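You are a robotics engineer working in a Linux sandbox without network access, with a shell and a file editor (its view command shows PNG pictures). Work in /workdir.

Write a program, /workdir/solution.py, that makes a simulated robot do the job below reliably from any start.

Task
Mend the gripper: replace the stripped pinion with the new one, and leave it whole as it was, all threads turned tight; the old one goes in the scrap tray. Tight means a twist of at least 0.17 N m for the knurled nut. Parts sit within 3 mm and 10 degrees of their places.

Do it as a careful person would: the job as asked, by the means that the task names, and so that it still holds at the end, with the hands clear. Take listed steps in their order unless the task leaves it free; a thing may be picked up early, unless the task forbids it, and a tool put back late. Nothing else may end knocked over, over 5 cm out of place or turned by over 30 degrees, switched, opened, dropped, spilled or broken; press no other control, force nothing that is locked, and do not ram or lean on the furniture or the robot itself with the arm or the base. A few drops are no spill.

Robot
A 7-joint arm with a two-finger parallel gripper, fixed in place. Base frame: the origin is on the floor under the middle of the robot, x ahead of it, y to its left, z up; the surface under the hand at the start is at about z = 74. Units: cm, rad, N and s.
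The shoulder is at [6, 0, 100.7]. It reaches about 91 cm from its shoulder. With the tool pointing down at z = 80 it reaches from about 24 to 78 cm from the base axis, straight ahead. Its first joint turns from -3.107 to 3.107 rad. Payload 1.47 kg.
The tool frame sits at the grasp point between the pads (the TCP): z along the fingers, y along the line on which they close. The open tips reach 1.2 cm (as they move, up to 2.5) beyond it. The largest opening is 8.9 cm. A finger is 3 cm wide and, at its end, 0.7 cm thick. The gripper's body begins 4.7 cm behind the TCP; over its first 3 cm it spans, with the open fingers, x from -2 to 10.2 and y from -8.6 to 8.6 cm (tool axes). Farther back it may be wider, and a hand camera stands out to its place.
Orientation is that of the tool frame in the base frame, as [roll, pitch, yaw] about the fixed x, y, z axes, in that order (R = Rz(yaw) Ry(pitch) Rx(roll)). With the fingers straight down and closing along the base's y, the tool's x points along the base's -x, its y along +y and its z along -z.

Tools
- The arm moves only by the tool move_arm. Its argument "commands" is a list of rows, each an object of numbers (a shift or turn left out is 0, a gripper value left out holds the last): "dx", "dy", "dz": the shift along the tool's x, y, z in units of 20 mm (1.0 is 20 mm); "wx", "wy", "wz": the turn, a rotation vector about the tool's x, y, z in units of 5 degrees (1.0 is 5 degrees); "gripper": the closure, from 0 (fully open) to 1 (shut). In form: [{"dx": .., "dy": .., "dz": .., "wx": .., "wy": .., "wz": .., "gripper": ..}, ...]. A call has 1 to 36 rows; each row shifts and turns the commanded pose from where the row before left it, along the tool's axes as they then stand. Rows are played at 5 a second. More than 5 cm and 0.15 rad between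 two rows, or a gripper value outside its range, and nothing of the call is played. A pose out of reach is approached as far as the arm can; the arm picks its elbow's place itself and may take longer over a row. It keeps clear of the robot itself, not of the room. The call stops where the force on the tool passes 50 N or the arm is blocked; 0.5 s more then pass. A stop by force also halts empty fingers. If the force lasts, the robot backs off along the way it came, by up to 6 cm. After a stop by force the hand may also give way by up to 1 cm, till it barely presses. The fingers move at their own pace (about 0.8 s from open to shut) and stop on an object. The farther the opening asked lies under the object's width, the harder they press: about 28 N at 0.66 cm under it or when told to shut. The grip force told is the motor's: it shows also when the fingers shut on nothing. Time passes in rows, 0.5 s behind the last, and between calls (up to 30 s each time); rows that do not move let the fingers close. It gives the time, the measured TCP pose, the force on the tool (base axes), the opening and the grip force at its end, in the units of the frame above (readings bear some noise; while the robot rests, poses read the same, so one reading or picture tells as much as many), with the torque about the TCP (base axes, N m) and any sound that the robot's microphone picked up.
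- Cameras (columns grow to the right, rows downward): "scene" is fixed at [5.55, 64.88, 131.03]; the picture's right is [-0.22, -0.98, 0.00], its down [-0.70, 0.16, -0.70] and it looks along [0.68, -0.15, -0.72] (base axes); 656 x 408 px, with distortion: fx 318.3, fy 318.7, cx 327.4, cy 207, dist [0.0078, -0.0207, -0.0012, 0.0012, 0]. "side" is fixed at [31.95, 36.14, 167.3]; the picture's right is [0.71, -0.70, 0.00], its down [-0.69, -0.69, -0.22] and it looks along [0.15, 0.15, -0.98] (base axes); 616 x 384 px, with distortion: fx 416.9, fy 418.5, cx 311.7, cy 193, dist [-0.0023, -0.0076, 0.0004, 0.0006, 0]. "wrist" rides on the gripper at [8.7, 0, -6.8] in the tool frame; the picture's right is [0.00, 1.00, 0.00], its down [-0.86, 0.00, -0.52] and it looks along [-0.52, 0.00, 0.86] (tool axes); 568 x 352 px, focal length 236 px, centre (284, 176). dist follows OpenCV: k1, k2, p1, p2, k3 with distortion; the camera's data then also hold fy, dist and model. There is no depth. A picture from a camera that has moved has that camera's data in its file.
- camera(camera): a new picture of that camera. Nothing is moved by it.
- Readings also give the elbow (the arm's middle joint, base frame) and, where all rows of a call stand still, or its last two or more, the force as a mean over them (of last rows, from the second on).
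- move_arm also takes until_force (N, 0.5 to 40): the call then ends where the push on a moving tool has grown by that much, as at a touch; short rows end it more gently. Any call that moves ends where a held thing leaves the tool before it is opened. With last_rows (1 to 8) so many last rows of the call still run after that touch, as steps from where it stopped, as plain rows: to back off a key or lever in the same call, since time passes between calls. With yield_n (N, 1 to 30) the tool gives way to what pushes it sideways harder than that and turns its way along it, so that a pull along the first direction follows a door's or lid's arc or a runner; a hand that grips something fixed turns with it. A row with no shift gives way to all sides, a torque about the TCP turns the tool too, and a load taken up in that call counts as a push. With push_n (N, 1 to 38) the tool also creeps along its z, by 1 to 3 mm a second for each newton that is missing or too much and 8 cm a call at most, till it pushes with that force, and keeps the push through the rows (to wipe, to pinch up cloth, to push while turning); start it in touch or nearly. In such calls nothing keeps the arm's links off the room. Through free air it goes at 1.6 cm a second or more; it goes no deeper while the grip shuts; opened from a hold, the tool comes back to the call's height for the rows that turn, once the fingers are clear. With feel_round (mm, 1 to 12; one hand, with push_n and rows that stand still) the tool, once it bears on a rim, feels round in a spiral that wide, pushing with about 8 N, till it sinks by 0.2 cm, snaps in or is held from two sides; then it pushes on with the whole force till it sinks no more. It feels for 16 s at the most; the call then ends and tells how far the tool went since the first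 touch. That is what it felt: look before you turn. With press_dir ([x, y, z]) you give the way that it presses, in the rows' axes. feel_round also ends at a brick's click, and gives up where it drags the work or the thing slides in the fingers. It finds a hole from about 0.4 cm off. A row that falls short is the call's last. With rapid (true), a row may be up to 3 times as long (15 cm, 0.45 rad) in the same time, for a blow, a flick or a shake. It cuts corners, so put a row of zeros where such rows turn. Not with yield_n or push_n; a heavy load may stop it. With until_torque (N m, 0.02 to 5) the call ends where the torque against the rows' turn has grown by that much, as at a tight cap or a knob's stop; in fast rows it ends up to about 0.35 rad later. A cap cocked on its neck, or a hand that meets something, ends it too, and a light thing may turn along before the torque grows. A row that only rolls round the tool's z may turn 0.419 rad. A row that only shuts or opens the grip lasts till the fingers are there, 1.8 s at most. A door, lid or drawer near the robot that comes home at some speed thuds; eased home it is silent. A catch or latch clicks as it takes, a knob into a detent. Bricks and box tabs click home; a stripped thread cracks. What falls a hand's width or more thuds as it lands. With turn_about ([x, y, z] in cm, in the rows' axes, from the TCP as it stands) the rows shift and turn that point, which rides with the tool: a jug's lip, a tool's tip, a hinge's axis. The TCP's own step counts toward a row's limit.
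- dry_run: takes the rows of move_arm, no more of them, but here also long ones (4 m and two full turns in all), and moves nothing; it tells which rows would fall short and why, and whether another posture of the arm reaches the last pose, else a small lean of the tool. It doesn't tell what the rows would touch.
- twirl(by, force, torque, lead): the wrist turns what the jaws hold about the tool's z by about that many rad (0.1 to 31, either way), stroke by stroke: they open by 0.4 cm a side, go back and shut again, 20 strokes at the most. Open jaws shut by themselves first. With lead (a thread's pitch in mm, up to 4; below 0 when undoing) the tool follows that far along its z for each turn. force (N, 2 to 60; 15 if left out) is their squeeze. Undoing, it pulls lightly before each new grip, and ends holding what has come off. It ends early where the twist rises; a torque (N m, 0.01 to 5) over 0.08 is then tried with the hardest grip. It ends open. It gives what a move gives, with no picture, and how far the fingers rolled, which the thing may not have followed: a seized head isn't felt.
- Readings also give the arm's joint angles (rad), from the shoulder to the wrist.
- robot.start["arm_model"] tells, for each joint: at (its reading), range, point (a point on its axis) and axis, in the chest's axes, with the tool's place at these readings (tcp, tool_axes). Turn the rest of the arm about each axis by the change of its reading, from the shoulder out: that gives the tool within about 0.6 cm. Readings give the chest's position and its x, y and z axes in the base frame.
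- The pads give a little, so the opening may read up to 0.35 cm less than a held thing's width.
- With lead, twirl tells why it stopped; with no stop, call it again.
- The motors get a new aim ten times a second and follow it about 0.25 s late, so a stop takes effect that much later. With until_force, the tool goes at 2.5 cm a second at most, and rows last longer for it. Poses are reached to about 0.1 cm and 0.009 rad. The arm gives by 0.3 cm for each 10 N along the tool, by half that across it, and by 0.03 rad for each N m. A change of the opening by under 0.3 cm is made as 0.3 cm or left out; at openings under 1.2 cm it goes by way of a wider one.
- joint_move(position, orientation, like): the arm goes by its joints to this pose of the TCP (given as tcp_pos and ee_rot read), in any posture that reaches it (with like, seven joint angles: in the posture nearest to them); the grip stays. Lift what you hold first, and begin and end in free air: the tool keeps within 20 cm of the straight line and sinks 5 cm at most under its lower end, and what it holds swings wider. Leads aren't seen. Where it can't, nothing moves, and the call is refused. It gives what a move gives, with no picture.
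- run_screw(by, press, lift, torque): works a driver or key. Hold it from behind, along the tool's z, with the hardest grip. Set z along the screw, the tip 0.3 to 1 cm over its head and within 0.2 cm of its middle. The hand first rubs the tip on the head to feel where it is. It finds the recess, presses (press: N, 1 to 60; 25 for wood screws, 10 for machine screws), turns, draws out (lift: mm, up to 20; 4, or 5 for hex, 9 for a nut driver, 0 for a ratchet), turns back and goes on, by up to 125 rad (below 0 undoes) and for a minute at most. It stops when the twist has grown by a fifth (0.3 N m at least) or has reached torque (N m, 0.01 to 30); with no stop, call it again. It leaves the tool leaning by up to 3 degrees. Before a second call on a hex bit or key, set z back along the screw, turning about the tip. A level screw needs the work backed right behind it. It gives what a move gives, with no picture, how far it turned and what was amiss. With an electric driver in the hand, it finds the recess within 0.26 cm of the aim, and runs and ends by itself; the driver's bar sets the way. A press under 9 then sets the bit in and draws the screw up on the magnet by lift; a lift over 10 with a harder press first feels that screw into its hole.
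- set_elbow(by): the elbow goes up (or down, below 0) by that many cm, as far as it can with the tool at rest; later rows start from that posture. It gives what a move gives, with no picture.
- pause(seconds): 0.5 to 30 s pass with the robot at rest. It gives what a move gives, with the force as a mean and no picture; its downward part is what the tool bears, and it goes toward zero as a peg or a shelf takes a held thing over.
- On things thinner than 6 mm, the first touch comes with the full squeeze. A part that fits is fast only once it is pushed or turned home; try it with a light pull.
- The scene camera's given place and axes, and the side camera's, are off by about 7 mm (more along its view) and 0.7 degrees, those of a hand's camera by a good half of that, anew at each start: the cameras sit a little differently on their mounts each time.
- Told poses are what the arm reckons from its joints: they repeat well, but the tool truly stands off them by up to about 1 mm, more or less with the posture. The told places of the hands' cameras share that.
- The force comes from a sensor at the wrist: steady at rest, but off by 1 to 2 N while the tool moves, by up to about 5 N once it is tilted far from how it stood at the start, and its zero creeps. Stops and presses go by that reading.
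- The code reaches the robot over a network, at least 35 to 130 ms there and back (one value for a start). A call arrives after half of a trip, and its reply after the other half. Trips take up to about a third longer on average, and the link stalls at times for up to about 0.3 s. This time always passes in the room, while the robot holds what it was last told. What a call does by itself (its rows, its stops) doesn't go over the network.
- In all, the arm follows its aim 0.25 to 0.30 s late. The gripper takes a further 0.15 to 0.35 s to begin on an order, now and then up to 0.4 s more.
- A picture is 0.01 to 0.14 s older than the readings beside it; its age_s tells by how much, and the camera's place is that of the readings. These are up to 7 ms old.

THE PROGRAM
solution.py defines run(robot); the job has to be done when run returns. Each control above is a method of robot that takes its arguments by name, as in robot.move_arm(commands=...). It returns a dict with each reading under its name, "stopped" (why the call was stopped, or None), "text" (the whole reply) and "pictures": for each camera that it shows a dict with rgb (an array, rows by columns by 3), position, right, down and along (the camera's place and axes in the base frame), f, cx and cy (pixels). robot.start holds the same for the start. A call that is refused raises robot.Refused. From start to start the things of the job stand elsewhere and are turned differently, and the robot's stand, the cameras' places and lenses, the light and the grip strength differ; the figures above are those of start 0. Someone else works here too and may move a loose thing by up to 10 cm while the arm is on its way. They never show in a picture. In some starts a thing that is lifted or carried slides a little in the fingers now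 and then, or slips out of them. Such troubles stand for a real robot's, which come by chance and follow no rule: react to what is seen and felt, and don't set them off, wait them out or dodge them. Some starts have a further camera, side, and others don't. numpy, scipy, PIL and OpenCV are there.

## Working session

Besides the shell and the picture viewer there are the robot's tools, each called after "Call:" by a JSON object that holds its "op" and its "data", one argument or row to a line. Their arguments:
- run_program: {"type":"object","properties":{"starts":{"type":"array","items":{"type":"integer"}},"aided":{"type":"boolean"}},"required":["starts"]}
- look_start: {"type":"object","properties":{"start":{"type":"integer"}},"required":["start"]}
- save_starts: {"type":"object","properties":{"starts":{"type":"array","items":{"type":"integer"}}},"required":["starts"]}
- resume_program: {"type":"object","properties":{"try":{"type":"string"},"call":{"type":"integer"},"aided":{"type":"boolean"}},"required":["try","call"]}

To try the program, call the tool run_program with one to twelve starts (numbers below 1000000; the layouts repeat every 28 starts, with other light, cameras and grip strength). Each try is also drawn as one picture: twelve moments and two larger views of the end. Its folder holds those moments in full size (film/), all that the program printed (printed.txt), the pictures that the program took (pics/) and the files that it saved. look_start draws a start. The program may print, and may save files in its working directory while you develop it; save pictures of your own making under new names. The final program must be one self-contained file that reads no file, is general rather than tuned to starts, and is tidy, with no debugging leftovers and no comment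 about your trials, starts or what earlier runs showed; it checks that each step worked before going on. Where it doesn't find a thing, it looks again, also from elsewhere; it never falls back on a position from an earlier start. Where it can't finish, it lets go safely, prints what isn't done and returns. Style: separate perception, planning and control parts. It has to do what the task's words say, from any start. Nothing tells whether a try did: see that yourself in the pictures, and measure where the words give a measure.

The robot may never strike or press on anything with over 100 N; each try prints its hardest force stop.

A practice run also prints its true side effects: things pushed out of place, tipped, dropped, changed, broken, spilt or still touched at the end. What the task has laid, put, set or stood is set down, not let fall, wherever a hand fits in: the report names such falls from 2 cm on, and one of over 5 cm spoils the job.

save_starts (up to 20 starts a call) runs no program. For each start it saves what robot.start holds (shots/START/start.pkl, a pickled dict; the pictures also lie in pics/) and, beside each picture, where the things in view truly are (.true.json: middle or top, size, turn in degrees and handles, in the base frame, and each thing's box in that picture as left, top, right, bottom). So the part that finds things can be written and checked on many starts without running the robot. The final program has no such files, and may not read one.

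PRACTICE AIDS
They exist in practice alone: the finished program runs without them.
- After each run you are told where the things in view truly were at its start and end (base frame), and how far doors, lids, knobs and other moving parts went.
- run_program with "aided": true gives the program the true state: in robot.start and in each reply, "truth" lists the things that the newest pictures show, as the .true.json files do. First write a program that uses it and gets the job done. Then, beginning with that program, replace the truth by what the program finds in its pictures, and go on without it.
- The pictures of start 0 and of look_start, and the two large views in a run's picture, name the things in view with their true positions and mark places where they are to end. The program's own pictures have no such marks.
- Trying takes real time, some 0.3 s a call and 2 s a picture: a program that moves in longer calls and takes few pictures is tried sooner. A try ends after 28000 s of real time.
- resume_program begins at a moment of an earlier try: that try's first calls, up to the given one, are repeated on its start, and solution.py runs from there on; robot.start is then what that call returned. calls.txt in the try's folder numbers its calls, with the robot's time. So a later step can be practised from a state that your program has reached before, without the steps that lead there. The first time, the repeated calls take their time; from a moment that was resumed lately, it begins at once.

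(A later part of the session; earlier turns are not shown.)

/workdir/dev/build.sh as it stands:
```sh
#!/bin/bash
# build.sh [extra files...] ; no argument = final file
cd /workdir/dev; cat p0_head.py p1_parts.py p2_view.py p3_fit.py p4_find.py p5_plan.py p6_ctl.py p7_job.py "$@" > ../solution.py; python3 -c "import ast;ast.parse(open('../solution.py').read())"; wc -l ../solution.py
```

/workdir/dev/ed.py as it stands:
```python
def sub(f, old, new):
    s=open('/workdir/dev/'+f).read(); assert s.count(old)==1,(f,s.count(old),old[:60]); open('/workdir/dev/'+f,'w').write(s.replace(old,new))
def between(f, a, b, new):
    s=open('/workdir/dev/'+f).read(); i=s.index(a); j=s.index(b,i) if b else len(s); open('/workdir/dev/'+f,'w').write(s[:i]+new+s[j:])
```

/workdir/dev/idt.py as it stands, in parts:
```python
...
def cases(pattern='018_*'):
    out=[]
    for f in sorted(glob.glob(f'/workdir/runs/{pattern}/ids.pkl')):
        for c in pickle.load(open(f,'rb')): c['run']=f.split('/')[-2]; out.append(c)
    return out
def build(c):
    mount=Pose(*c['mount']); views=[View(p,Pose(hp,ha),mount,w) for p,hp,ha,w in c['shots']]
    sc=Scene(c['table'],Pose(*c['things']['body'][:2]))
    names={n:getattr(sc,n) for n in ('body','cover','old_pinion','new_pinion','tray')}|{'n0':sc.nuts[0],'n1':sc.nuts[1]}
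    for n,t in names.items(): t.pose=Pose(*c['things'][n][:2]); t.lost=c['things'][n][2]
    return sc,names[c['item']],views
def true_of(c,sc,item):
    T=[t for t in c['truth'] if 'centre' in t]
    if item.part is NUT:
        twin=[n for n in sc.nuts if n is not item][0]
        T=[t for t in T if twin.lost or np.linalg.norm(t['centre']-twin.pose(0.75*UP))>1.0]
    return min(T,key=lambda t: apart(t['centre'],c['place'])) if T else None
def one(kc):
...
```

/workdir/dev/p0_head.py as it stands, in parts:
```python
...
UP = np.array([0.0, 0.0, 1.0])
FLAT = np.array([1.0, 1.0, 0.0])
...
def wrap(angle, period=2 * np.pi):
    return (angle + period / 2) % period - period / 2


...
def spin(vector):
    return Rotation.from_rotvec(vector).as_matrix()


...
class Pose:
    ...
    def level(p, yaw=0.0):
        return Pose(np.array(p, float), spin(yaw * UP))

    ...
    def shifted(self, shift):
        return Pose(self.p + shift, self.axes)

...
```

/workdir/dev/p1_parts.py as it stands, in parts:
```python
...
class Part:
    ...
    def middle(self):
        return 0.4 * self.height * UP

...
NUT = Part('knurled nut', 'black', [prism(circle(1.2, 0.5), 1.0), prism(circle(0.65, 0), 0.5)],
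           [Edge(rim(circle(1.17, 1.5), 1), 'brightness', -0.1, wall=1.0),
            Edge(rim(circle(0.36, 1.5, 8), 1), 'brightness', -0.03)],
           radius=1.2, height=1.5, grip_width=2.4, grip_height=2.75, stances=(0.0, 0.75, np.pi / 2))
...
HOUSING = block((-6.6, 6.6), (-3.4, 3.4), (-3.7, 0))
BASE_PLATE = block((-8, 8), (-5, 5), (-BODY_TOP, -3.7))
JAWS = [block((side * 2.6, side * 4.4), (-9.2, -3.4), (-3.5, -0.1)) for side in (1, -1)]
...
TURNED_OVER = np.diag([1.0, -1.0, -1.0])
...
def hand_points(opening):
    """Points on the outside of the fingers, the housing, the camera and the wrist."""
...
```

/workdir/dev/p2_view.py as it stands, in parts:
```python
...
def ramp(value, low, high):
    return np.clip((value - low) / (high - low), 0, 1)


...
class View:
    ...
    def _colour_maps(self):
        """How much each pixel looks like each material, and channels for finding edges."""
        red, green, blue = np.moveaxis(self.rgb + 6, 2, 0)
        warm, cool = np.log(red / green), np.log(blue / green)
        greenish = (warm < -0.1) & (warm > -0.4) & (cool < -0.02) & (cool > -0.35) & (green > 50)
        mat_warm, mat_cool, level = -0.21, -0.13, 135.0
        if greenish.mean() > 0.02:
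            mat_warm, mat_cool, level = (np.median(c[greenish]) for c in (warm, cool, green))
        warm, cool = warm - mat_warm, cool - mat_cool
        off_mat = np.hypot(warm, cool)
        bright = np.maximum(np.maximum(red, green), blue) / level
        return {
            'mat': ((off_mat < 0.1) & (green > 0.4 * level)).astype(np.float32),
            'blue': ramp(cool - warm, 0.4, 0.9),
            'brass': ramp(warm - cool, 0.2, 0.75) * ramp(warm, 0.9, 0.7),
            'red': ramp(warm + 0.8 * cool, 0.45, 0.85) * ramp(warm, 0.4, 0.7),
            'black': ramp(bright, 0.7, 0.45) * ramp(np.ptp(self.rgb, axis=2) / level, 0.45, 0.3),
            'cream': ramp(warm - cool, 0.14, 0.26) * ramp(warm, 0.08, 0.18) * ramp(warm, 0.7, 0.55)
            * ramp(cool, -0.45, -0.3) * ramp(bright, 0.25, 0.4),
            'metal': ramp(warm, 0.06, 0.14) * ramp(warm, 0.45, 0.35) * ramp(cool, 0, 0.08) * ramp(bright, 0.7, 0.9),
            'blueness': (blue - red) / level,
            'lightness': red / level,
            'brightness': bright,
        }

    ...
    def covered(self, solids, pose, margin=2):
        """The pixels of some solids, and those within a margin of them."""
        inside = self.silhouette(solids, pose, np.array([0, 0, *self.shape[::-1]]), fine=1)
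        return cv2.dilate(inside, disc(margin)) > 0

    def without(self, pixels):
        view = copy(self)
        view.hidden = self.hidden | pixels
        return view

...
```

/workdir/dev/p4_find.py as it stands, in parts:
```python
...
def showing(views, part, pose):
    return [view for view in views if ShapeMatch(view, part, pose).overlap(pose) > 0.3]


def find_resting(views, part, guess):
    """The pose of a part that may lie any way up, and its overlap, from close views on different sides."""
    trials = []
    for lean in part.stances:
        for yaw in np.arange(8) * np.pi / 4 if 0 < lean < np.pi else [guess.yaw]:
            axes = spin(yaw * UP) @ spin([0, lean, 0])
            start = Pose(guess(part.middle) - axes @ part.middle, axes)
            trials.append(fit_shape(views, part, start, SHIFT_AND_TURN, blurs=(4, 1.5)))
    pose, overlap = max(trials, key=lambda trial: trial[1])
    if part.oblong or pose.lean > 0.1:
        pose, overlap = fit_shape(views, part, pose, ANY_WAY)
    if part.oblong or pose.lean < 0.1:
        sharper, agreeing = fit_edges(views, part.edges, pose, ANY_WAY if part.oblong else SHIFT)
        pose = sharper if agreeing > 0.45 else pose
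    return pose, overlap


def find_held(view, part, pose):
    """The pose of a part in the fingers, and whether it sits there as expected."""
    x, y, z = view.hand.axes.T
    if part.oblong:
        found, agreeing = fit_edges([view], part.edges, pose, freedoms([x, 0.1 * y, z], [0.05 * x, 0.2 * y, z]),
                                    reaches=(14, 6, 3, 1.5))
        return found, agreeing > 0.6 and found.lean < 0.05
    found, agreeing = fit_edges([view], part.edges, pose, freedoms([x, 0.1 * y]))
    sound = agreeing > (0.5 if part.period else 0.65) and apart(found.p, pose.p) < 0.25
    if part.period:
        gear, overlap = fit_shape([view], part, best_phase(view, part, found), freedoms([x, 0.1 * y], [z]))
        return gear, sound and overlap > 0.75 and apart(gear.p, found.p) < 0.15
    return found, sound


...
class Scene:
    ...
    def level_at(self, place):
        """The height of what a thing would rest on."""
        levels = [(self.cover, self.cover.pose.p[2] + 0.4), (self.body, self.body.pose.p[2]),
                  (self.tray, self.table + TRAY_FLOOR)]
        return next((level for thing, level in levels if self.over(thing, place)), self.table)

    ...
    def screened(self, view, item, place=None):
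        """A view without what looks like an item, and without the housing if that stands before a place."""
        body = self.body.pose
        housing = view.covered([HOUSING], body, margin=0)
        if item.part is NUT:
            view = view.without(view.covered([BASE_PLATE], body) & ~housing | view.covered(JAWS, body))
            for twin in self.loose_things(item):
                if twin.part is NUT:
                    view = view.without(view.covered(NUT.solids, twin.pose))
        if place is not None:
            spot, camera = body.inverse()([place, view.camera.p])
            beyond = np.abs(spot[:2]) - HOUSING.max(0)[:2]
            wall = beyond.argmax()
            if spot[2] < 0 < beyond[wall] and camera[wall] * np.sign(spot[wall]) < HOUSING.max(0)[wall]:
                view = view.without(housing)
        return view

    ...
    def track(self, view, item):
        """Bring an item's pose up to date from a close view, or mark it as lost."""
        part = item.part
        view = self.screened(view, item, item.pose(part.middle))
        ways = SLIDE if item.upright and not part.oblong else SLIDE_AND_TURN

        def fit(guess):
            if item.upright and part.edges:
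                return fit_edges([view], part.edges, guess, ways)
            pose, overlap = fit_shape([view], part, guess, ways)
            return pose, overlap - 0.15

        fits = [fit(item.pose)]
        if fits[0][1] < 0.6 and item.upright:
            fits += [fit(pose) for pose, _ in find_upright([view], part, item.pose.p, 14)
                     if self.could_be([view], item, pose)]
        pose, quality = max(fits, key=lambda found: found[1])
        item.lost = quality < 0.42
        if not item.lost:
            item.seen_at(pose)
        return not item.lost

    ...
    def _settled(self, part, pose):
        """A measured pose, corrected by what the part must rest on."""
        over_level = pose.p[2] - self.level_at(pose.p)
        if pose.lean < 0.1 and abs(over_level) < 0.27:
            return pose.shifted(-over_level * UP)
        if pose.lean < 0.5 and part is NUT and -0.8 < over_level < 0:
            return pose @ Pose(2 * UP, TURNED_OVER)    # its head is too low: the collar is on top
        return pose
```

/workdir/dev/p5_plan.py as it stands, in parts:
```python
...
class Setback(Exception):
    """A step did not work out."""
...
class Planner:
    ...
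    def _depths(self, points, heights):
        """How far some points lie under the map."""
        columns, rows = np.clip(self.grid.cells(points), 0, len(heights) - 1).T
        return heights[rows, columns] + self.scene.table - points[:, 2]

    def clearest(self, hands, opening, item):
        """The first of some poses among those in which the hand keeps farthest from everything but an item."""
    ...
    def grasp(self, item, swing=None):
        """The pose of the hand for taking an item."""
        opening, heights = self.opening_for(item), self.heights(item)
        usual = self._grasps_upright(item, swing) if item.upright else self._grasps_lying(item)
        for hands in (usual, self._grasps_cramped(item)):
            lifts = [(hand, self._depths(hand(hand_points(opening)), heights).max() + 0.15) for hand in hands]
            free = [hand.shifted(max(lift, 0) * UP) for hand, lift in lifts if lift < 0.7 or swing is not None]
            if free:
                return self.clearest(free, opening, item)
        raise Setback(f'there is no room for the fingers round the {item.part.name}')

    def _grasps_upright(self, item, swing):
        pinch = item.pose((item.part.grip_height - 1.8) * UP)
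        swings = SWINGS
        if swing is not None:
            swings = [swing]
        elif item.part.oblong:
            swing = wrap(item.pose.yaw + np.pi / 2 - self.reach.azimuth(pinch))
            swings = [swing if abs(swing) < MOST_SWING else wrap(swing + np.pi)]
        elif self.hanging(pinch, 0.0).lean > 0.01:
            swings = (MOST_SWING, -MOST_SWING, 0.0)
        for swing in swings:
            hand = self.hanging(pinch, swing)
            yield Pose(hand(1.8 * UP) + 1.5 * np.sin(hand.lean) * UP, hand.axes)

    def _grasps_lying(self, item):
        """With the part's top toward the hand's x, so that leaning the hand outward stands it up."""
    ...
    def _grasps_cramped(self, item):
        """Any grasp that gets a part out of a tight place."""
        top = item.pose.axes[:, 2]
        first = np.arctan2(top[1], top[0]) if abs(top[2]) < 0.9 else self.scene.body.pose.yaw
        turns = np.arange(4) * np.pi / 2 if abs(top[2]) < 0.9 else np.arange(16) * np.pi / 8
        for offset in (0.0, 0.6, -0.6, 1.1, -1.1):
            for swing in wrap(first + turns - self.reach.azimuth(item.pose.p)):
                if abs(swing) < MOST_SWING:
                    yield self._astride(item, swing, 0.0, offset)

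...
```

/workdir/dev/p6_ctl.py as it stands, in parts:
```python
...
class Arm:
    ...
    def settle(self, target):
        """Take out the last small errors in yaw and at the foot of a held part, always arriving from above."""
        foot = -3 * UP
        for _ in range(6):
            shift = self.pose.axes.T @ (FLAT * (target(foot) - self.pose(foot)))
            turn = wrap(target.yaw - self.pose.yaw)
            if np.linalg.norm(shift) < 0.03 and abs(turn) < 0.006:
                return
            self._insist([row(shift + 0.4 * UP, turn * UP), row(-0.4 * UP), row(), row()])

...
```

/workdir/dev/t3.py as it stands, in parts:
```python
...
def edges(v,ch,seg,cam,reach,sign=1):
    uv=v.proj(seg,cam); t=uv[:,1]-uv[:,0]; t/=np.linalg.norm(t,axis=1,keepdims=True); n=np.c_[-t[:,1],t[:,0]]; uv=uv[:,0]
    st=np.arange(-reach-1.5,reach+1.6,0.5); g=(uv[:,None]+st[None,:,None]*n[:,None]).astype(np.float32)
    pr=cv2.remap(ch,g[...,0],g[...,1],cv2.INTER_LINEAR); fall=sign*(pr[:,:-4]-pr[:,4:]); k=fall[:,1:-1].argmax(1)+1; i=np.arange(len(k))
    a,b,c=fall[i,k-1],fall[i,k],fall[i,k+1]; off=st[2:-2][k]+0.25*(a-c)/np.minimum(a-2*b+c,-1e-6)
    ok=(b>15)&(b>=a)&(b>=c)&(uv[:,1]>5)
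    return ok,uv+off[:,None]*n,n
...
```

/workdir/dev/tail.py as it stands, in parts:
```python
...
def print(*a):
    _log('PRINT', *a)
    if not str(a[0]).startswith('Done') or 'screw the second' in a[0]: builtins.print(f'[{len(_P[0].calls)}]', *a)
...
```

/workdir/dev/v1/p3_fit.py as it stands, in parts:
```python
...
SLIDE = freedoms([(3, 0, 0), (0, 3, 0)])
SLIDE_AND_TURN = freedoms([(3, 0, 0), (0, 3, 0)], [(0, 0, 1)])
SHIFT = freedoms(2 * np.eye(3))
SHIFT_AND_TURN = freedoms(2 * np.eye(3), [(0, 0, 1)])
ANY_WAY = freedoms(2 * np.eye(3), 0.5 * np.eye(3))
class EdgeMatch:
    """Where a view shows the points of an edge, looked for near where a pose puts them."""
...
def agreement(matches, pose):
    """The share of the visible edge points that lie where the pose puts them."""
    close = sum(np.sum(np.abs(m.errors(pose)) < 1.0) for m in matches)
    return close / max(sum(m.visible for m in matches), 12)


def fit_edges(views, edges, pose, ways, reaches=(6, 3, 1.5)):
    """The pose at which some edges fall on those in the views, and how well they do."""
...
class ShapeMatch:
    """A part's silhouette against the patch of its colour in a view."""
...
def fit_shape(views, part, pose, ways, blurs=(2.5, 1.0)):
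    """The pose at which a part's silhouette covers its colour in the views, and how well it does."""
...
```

View /tmp/a.png

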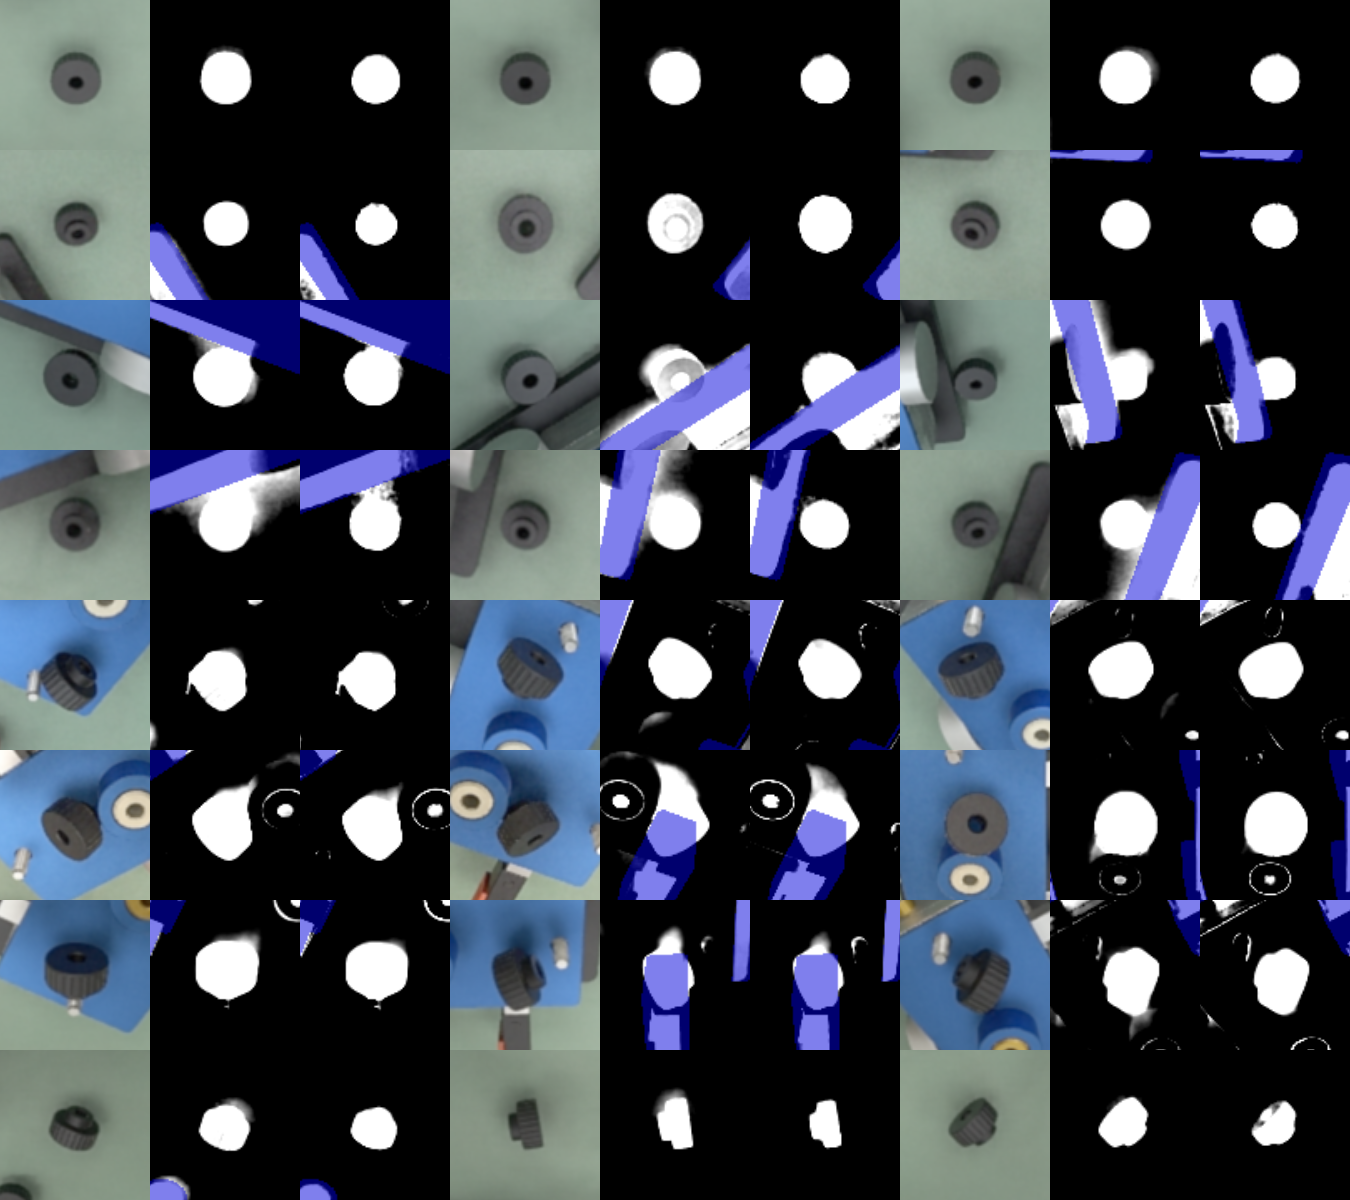

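```bash
cd /workdir/dev; python3 - <<'EOF'
from ed import *
sub('p2_view.py',"""        bright = np.maximum(np.maximum(red, green), blue) / level
""","""        shade, blueness = green / level, (blue - red) / level
        greenness = shade * (1 - 2.6 * (warm + cool))
        bright = np.maximum(np.maximum(red, green), blue) / level
""")
sub('p2_view.py',"""ramp(bright, 0.7, 0.45) * ramp(np.ptp(self.rgb, axis=2) / level, 0.45, 0.3),""","""ramp(greenness, 0.38, 0.26) * ramp(blueness, 0.36, 0.22) * ramp(shade, 0.7, 0.55),""")
sub('p2_view.py',"""'blueness': (blue - red) / level,""","""'blueness': blueness,""")
between('p4_find.py',"""        housing = view.covered([HOUSING], body, margin=0)""","""            for twin in self.loose_things""","""        if item.part is NUT:
            top = view.covered([HOUSING * FLAT], body, margin=0)
            view = view.without(view.covered([HOUSING, BASE_PLATE, *JAWS], body) & ~top)
""")
sub('p4_find.py',"view = view.without(housing)","view = view.without(view.covered([HOUSING], body, margin=0))")
EOF
cat > t21.py <<'EOF'
from idt import *
def f(kc):
    k,c=kc; sc,item,views=build(c); t=true_of(c,sc,item); part=item.part
    cen=np.array(t['centre']); views=[sc.screened(v,item,cen) for v in views]; guess=Pose.level(cen-part.middle+[0.1,-0.1,0]); views=showing(views,part,guess)
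    s=f"{k} tilt {t['tilt']} n{len(views)}:"
    for lean in (0,0.75,np.pi/2,np.pi):
        tr=[]
        for yaw in np.arange(8)*np.pi/4 if 0<lean<np.pi else [0]:
            axes=spin(yaw*UP)@spin([0,lean,0]); tr.append(fit_shape(views,part,Pose(guess(part.middle)-axes@part.middle,axes),SHIFT_AND_TURN,blurs=(4,1.5)))
        p,o=max(tr,key=lambda x:x[1]); low=p(part.points)[:,2].min()-sc.level_at(p(part.middle))
        s+=f' | {np.degrees(lean):.0f}: {o:.2f} low {low:.2f}'
        if lean==0:
            q,a=fit_edges(views,part.edges,p,SHIFT); h=agreement([EdgeMatch(v,part.edges[1],q,1.5) for v in views],q); s+=f' e {a:.2f} hole {h:.2f} low {q.p[2]-sc.level_at(q.p):.2f}'
    return s
from multiprocessing import Pool
C=list(enumerate(cases())); cv2.setNumThreads(1)
with Pool(2) as p:
    for s in p.imap(f,[C[i] for i in (0,9,10,11,12,16,17,18,19,24,25,31,32)]): print(s)
EOF
OMP_NUM_THREADS=1 python3 t21.py
```

```text
0 tilt 0 n3: | 0: 0.85 low 0.05 e 1.00 hole 1.00 low 0.04 | 43: 0.87 low -0.06 | 90: 0.85 low -0.08 | 180: 0.85 low 0.55
9 tilt 180 n3: | 0: 0.85 low -0.48 e 0.84 hole 0.29 low -0.43 | 43: 0.87 low -0.58 | 90: 0.83 low -0.58 | 180: 0.85 low 0.02
10 tilt 0 n3: | 0: 0.93 low 0.03 e 0.93 hole 0.96 low 0.03 | 43: 0.91 low -0.19 | 90: 0.83 low -0.28 | 180: 0.93 low 0.53
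11 tilt 0 n3: | 0: 0.93 low 0.10 e 0.94 hole 1.00 low 0.07 | 43: 0.93 low -0.06 | 90: 0.86 low -0.14 | 180: 0.93 low 0.59
12 tilt 0 n3: | 0: 0.85 low 0.06 e 1.00 hole 1.00 low 0.05 | 43: 0.88 low 0.00 | 90: 0.83 low -0.05 | 180: 0.85 low 0.57
16 tilt 180 n3: | 0: 0.87 low -0.43 e 0.84 hole 0.33 low -0.38 | 43: 0.86 low -0.54 | 90: 0.80 low -0.57 | 180: 0.87 low 0.07
17 tilt 90 n3: | 0: 0.78 low 0.20 e 0.57 hole 0.12 low 0.25 | 43: 0.83 low 0.20 | 90: 0.89 low 0.02 | 180: 0.78 low 0.72
18 tilt 43 n3: | 0: 0.82 low -0.11 e 0.58 hole 0.33 low 0.20 | 43: 0.85 low -0.11 | 90: 0.80 low -0.32 | 180: 0.82 low 0.39
19 tilt 43 n3: | 0: 0.82 low -0.09 e 0.58 hole 0.29 low 0.21 | 43: 0.85 low -0.08 | 90: 0.79 low -0.28 | 180: 0.82 low 0.41
24 tilt 43 n3: | 0: 0.82 low -0.09 e 0.58 hole 0.25 low 0.21 | 43: 0.85 low -0.09 | 90: 0.80 low -0.28 | 180: 0.82 low 0.41
25 tilt 0 n3: | 0: 0.86 low 0.03 e 1.00 hole 1.00 low 0.02 | 43: 0.88 low -0.04 | 90: 0.83 low -0.15 | 180: 0.86 low 0.52
31 tilt 90 n3: | 0: 0.78 low 0.17 e 0.46 hole 0.04 low 0.29 | 43: 0.81 low 0.06 | 90: 0.88 low -0.03 | 180: 0.78 low 0.66
32 tilt 90 n3: | 0: 0.65 low 0.07 e 0.50 hole 0.25 low 0.18 | 43: 0.69 low 0.01 | 90: 0.83 low -0.05 | 180: 0.65 low 0.56
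```

```bash
cd /workdir/dev; python3 - <<'EOF'
from ed import *
between('p4_find.py','def find_resting','def find_held','''def find_resting(views, part, guess):
    """The pose of a part that may lie any way up, and its overlap, from close views on different sides."""

    def fit_stance(lean, yaw):
        axes = spin(yaw * UP) @ spin([0, lean, 0])
        start = Pose(guess(part.middle) - axes @ part.middle, axes)
        return fit_shape(views, part, start, SHIFT_AND_TURN, blurs=(4, 1.5))

    pose, overlap = fit_stance(0.0, guess.yaw)
    if part.oblong:
        pose, overlap = fit_shape(views, part, pose, ANY_WAY)
    sharper, agreeing = fit_edges(views, part.edges, pose, ANY_WAY if part.oblong else SHIFT)
    if agreeing > (0.45 if part.oblong else 0.75):
        return sharper, overlap
    trials = [fit_stance(lean, yaw) for lean in part.stances[1:] for yaw in np.arange(8) * np.pi / 4]
    pose, overlap = max([(pose, overlap), *trials], key=lambda trial: trial[1])
    propped, better = fit_shape(views, part, pose, ANY_WAY)
    return (propped, better) if better > overlap + 0.03 else (pose, overlap)


''')
between('p4_find.py',"""        ways = SLIDE if item.upright""","""            fits += [fit(pose)""","""        if not item.upright:
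            item.lost = ShapeMatch(view, part, item.pose).overlap(item.pose) < 0.4
            return not item.lost
        ways = SLIDE_AND_TURN if part.oblong else SLIDE

        def fit(guess):
            if part.edges:
                return fit_edges([view], part.edges, guess, ways)
            pose, overlap = fit_shape([view], part, guess, ways)
            return pose, overlap - 0.15

        fits = [fit(item.pose)]
        if fits[0][1] < 0.6:
""")
between('p4_find.py',"""        over_level = pose.p[2]""",None,"""        level = self.level_at(pose(part.middle))
        if part is NUT and pose.lean < 0.1 and -0.8 < pose.p[2] - level < -0.22:
            pose = pose @ Pose(2 * UP, TURNED_OVER)    # its head is too low: the collar is on top
        gap = pose(part.points)[:, 2].min() - level
        return pose.shifted(-gap * UP) if abs(gap) < 0.27 else pose
""")
sub('p1_parts.py',"return 0.4 * self.height * UP","return min(0.9, self.height) * UP")
between('p5_plan.py',"""        usual = self._grasps_upright""","""    def _grasps_upright""","""
        def lift(hand):
            return max(self._depths(hand(hand_points(opening)), heights).max() + 0.15, 0.0)

        usual = list(self._grasps_upright(item, swing) if item.upright else self._grasps_lying(item))
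        hands = [hand for hand in usual if lift(hand) < 0.7 or swing is not None]
        if not hands:
            hands = usual + list(self._grasps_cramped(item))
            least = min(map(lift, hands))
            if least > 1.6:
                raise Setback(f'there is no room for the fingers round the {item.part.name}')
            hands = [hand for hand in hands if lift(hand) < least + 0.25]
        return self.clearest([hand.shifted(lift(hand) * UP) for hand in hands], opening, item)

""")
between('p5_plan.py',"""        turns = np.arange(4)""","""        for offset in""","""        turns = np.array([0, 4, 8, 12, 1, 3, 5, 7, 9, 11, 13, 15, 2, 6, 10, 14]) * np.pi / 8
""")
sub('p6_ctl.py',"turn = wrap(target.yaw - self.pose.yaw)","turn = np.clip(wrap(target.yaw - self.pose.yaw), -0.1, 0.1)")
EOF
OMP_NUM_THREADS=1 OPENBLAS_NUM_THREADS=1 python3 idt.py '018_*'
```

```text
 0 start0:76 n0          0.1s True  true local [-13.7  -2.1  -3.6] off 0.0 tilt 0 | lean 0 err [ 0.02  0.02 -0.04] low 0.00
 1 start0:138 n1          0.6s False true local [-34.5  10.9  -3.1] off 30.9 tilt 90
 2 start13:113 n1          0.7s False true local [-16.4 -35.  -77. ] off 37.6 tilt 90
 3 start13:150 n1          0.7s False true local [-16.4 -35.  -77. ] off 39.0 tilt 90
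 4 start13:156 n1          1.1s False true local [-16.4 -35.  -77. ] off 34.8 tilt 90
 5 start13:166 n1          1.2s False true local [-16.4 -35.  -77. ] off 34.7 tilt 90
 6 start13:186 n1          1.0s False true local [-16.4 -35.  -77. ] off 45.0 tilt 90
 7 start13:196 n1          1.1s False true local [-16.4 -35.  -77. ] off 41.3 tilt 90
 8 start13:202 n1          0.9s False true local [-16.4 -35.  -77. ] off 40.7 tilt 90
 9 start17:70 n0          0.1s True  true local [-11.6  -3.7  -3.6] off 5.0 tilt 180 | lean 180 err [ 0.02 -0.04 -0.08] low 0.00
10 start19:69 n0          0.1s True  true local [ 3.1  6.4 -3.6] off 5.7 tilt 0 | lean 0 err [-0.03 -0.05 -0.05] low 0.00
11 start19:79 n0          0.1s True  true local [ 3.1  6.4 -3.6] off 0.1 tilt 0 | lean 0 err [-0.04  0.   -0.05] low 0.00
12 start19:148 n1          0.2s True  true local [-13.3   0.3  -3.6] off 0.1 tilt 0 | lean 0 err [-0.05 -0.02 -0.05] low 0.00
13 start19:200 cover       0.4s True  true local [ 0.  -0.   0.9] off 0.0 tilt 0 | lean 0 err [-0.02 -0.03 -0.02] low 4.30
14 start19:242 old_pinion  1.9s True  true local [ 2.9 -0.1  0.6] off 2.9 tilt 91 | lean 90 err [ 0.17 -0.4  -0.06] low 3.29
15 start19:313 new_pinion  1.7s True  true local [-3.   0.   0.2] off 3.0 tilt 114 | lean 115 err [-0.17 -0.03 -0.41] low 3.18
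16 start20:75 n0          0.1s True  true local [ 4.1  6.8 -3.6] off 3.8 tilt 180 | lean 180 err [ 0.    0.   -0.04] low 0.00
17 start21:68 n0          0.9s True  true local [3.8 0.9 1.6] off 1.5 tilt 90 | lean 90 err [-0.2   0.22  0.04] low 4.70
18 start23:64 n0          0.9s True  true local [ 2.4 -0.5  1.4] off 0.5 tilt 43 | lean 43 err [-0.04  0.09 -0.2 ] low 4.70
19 start23:84 n0          0.9s True  true local [ 2.4 -0.5  1.4] off 0.1 tilt 43 | lean 43 err [-0.04  0.06 -0.2 ] low 4.70
20 start23:104 n0          0.9s True  true local [ 2.4 -0.5  1.4] off 0.1 tilt 43 | lean 43 err [-0.05  0.07 -0.2 ] low 4.70
21 start23:116 n0          0.8s True  true local [ 2.4 -0.5  1.4] off 0.1 tilt 43 | lean 43 err [-0.03  0.1  -0.2 ] low 4.70
22 start23:133 n0          0.8s True  true local [ 2.4 -0.5  1.4] off 0.1 tilt 43 | lean 43 err [-0.03  0.09 -0.2 ] low 4.70
23 start23:153 n0          0.8s True  true local [ 2.4 -0.5  1.4] off 0.1 tilt 43 | lean 43 err [-0.05  0.08 -0.2 ] low 4.70
24 start23:174 n0          0.8s True  true local [ 2.4 -0.5  1.4] off 0.1 tilt 43 | lean 43 err [-0.05  0.1  -0.2 ] low 4.70
25 start4:116 n1          0.2s True  true local [ 5.  11.1 -3.6] off 0.4 tilt 0 | lean 0 err [-0.03 -0.02 -0.05] low 0.00
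26 start4:161 cover       0.6s True  true local [ 0.1 -0.   0.9] off 0.1 tilt 0 | lean 0 err [-0.   -0.05 -0.01] low 4.30
27 start4:202 old_pinion  0.2s True  true local [-0.  -0.   0.4] off 0.1 tilt 0 | lean 0 err [-0.02  0.01 -0.03] low 3.22
28 start4:249 new_pinion  0.1s True  true local [16.  20.  -2.8] off 0.1 tilt 0 | lean 0 err [-0.   -0.02 -0.  ] low 0.00
29 start4:300 cover       0.6s True  true local [-7.2 10.2 -2.8] off 6.7 tilt 5 | lean 5 err [ 0.06 -0.02  0.26] low 0.00
30 start4:310 cover       0.6s True  true local [-7.2 10.2 -2.8] off 0.1 tilt 5 | lean 5 err [ 0.09 -0.    0.3 ] low -0.05
31 start4:378 n0          0.7s True  true local [ 4.1 -0.7  1.6] off 0.7 tilt 90 | lean 90 err [ 0.17 -0.29 -0.  ] low 4.70
32 start4:424 n0          0.6s True  true local [-1.4 11.6 -3.1] off 0.7 tilt 90 | lean 90 err [-0.11  0.08 -0.  ] low 0.00
```

```bash
cd /workdir/dev; sed -i "s/p=0.85/p=0.7/" x2.py; ./build.sh tail.py x2.py
```

```text
1578 ../solution.py
```

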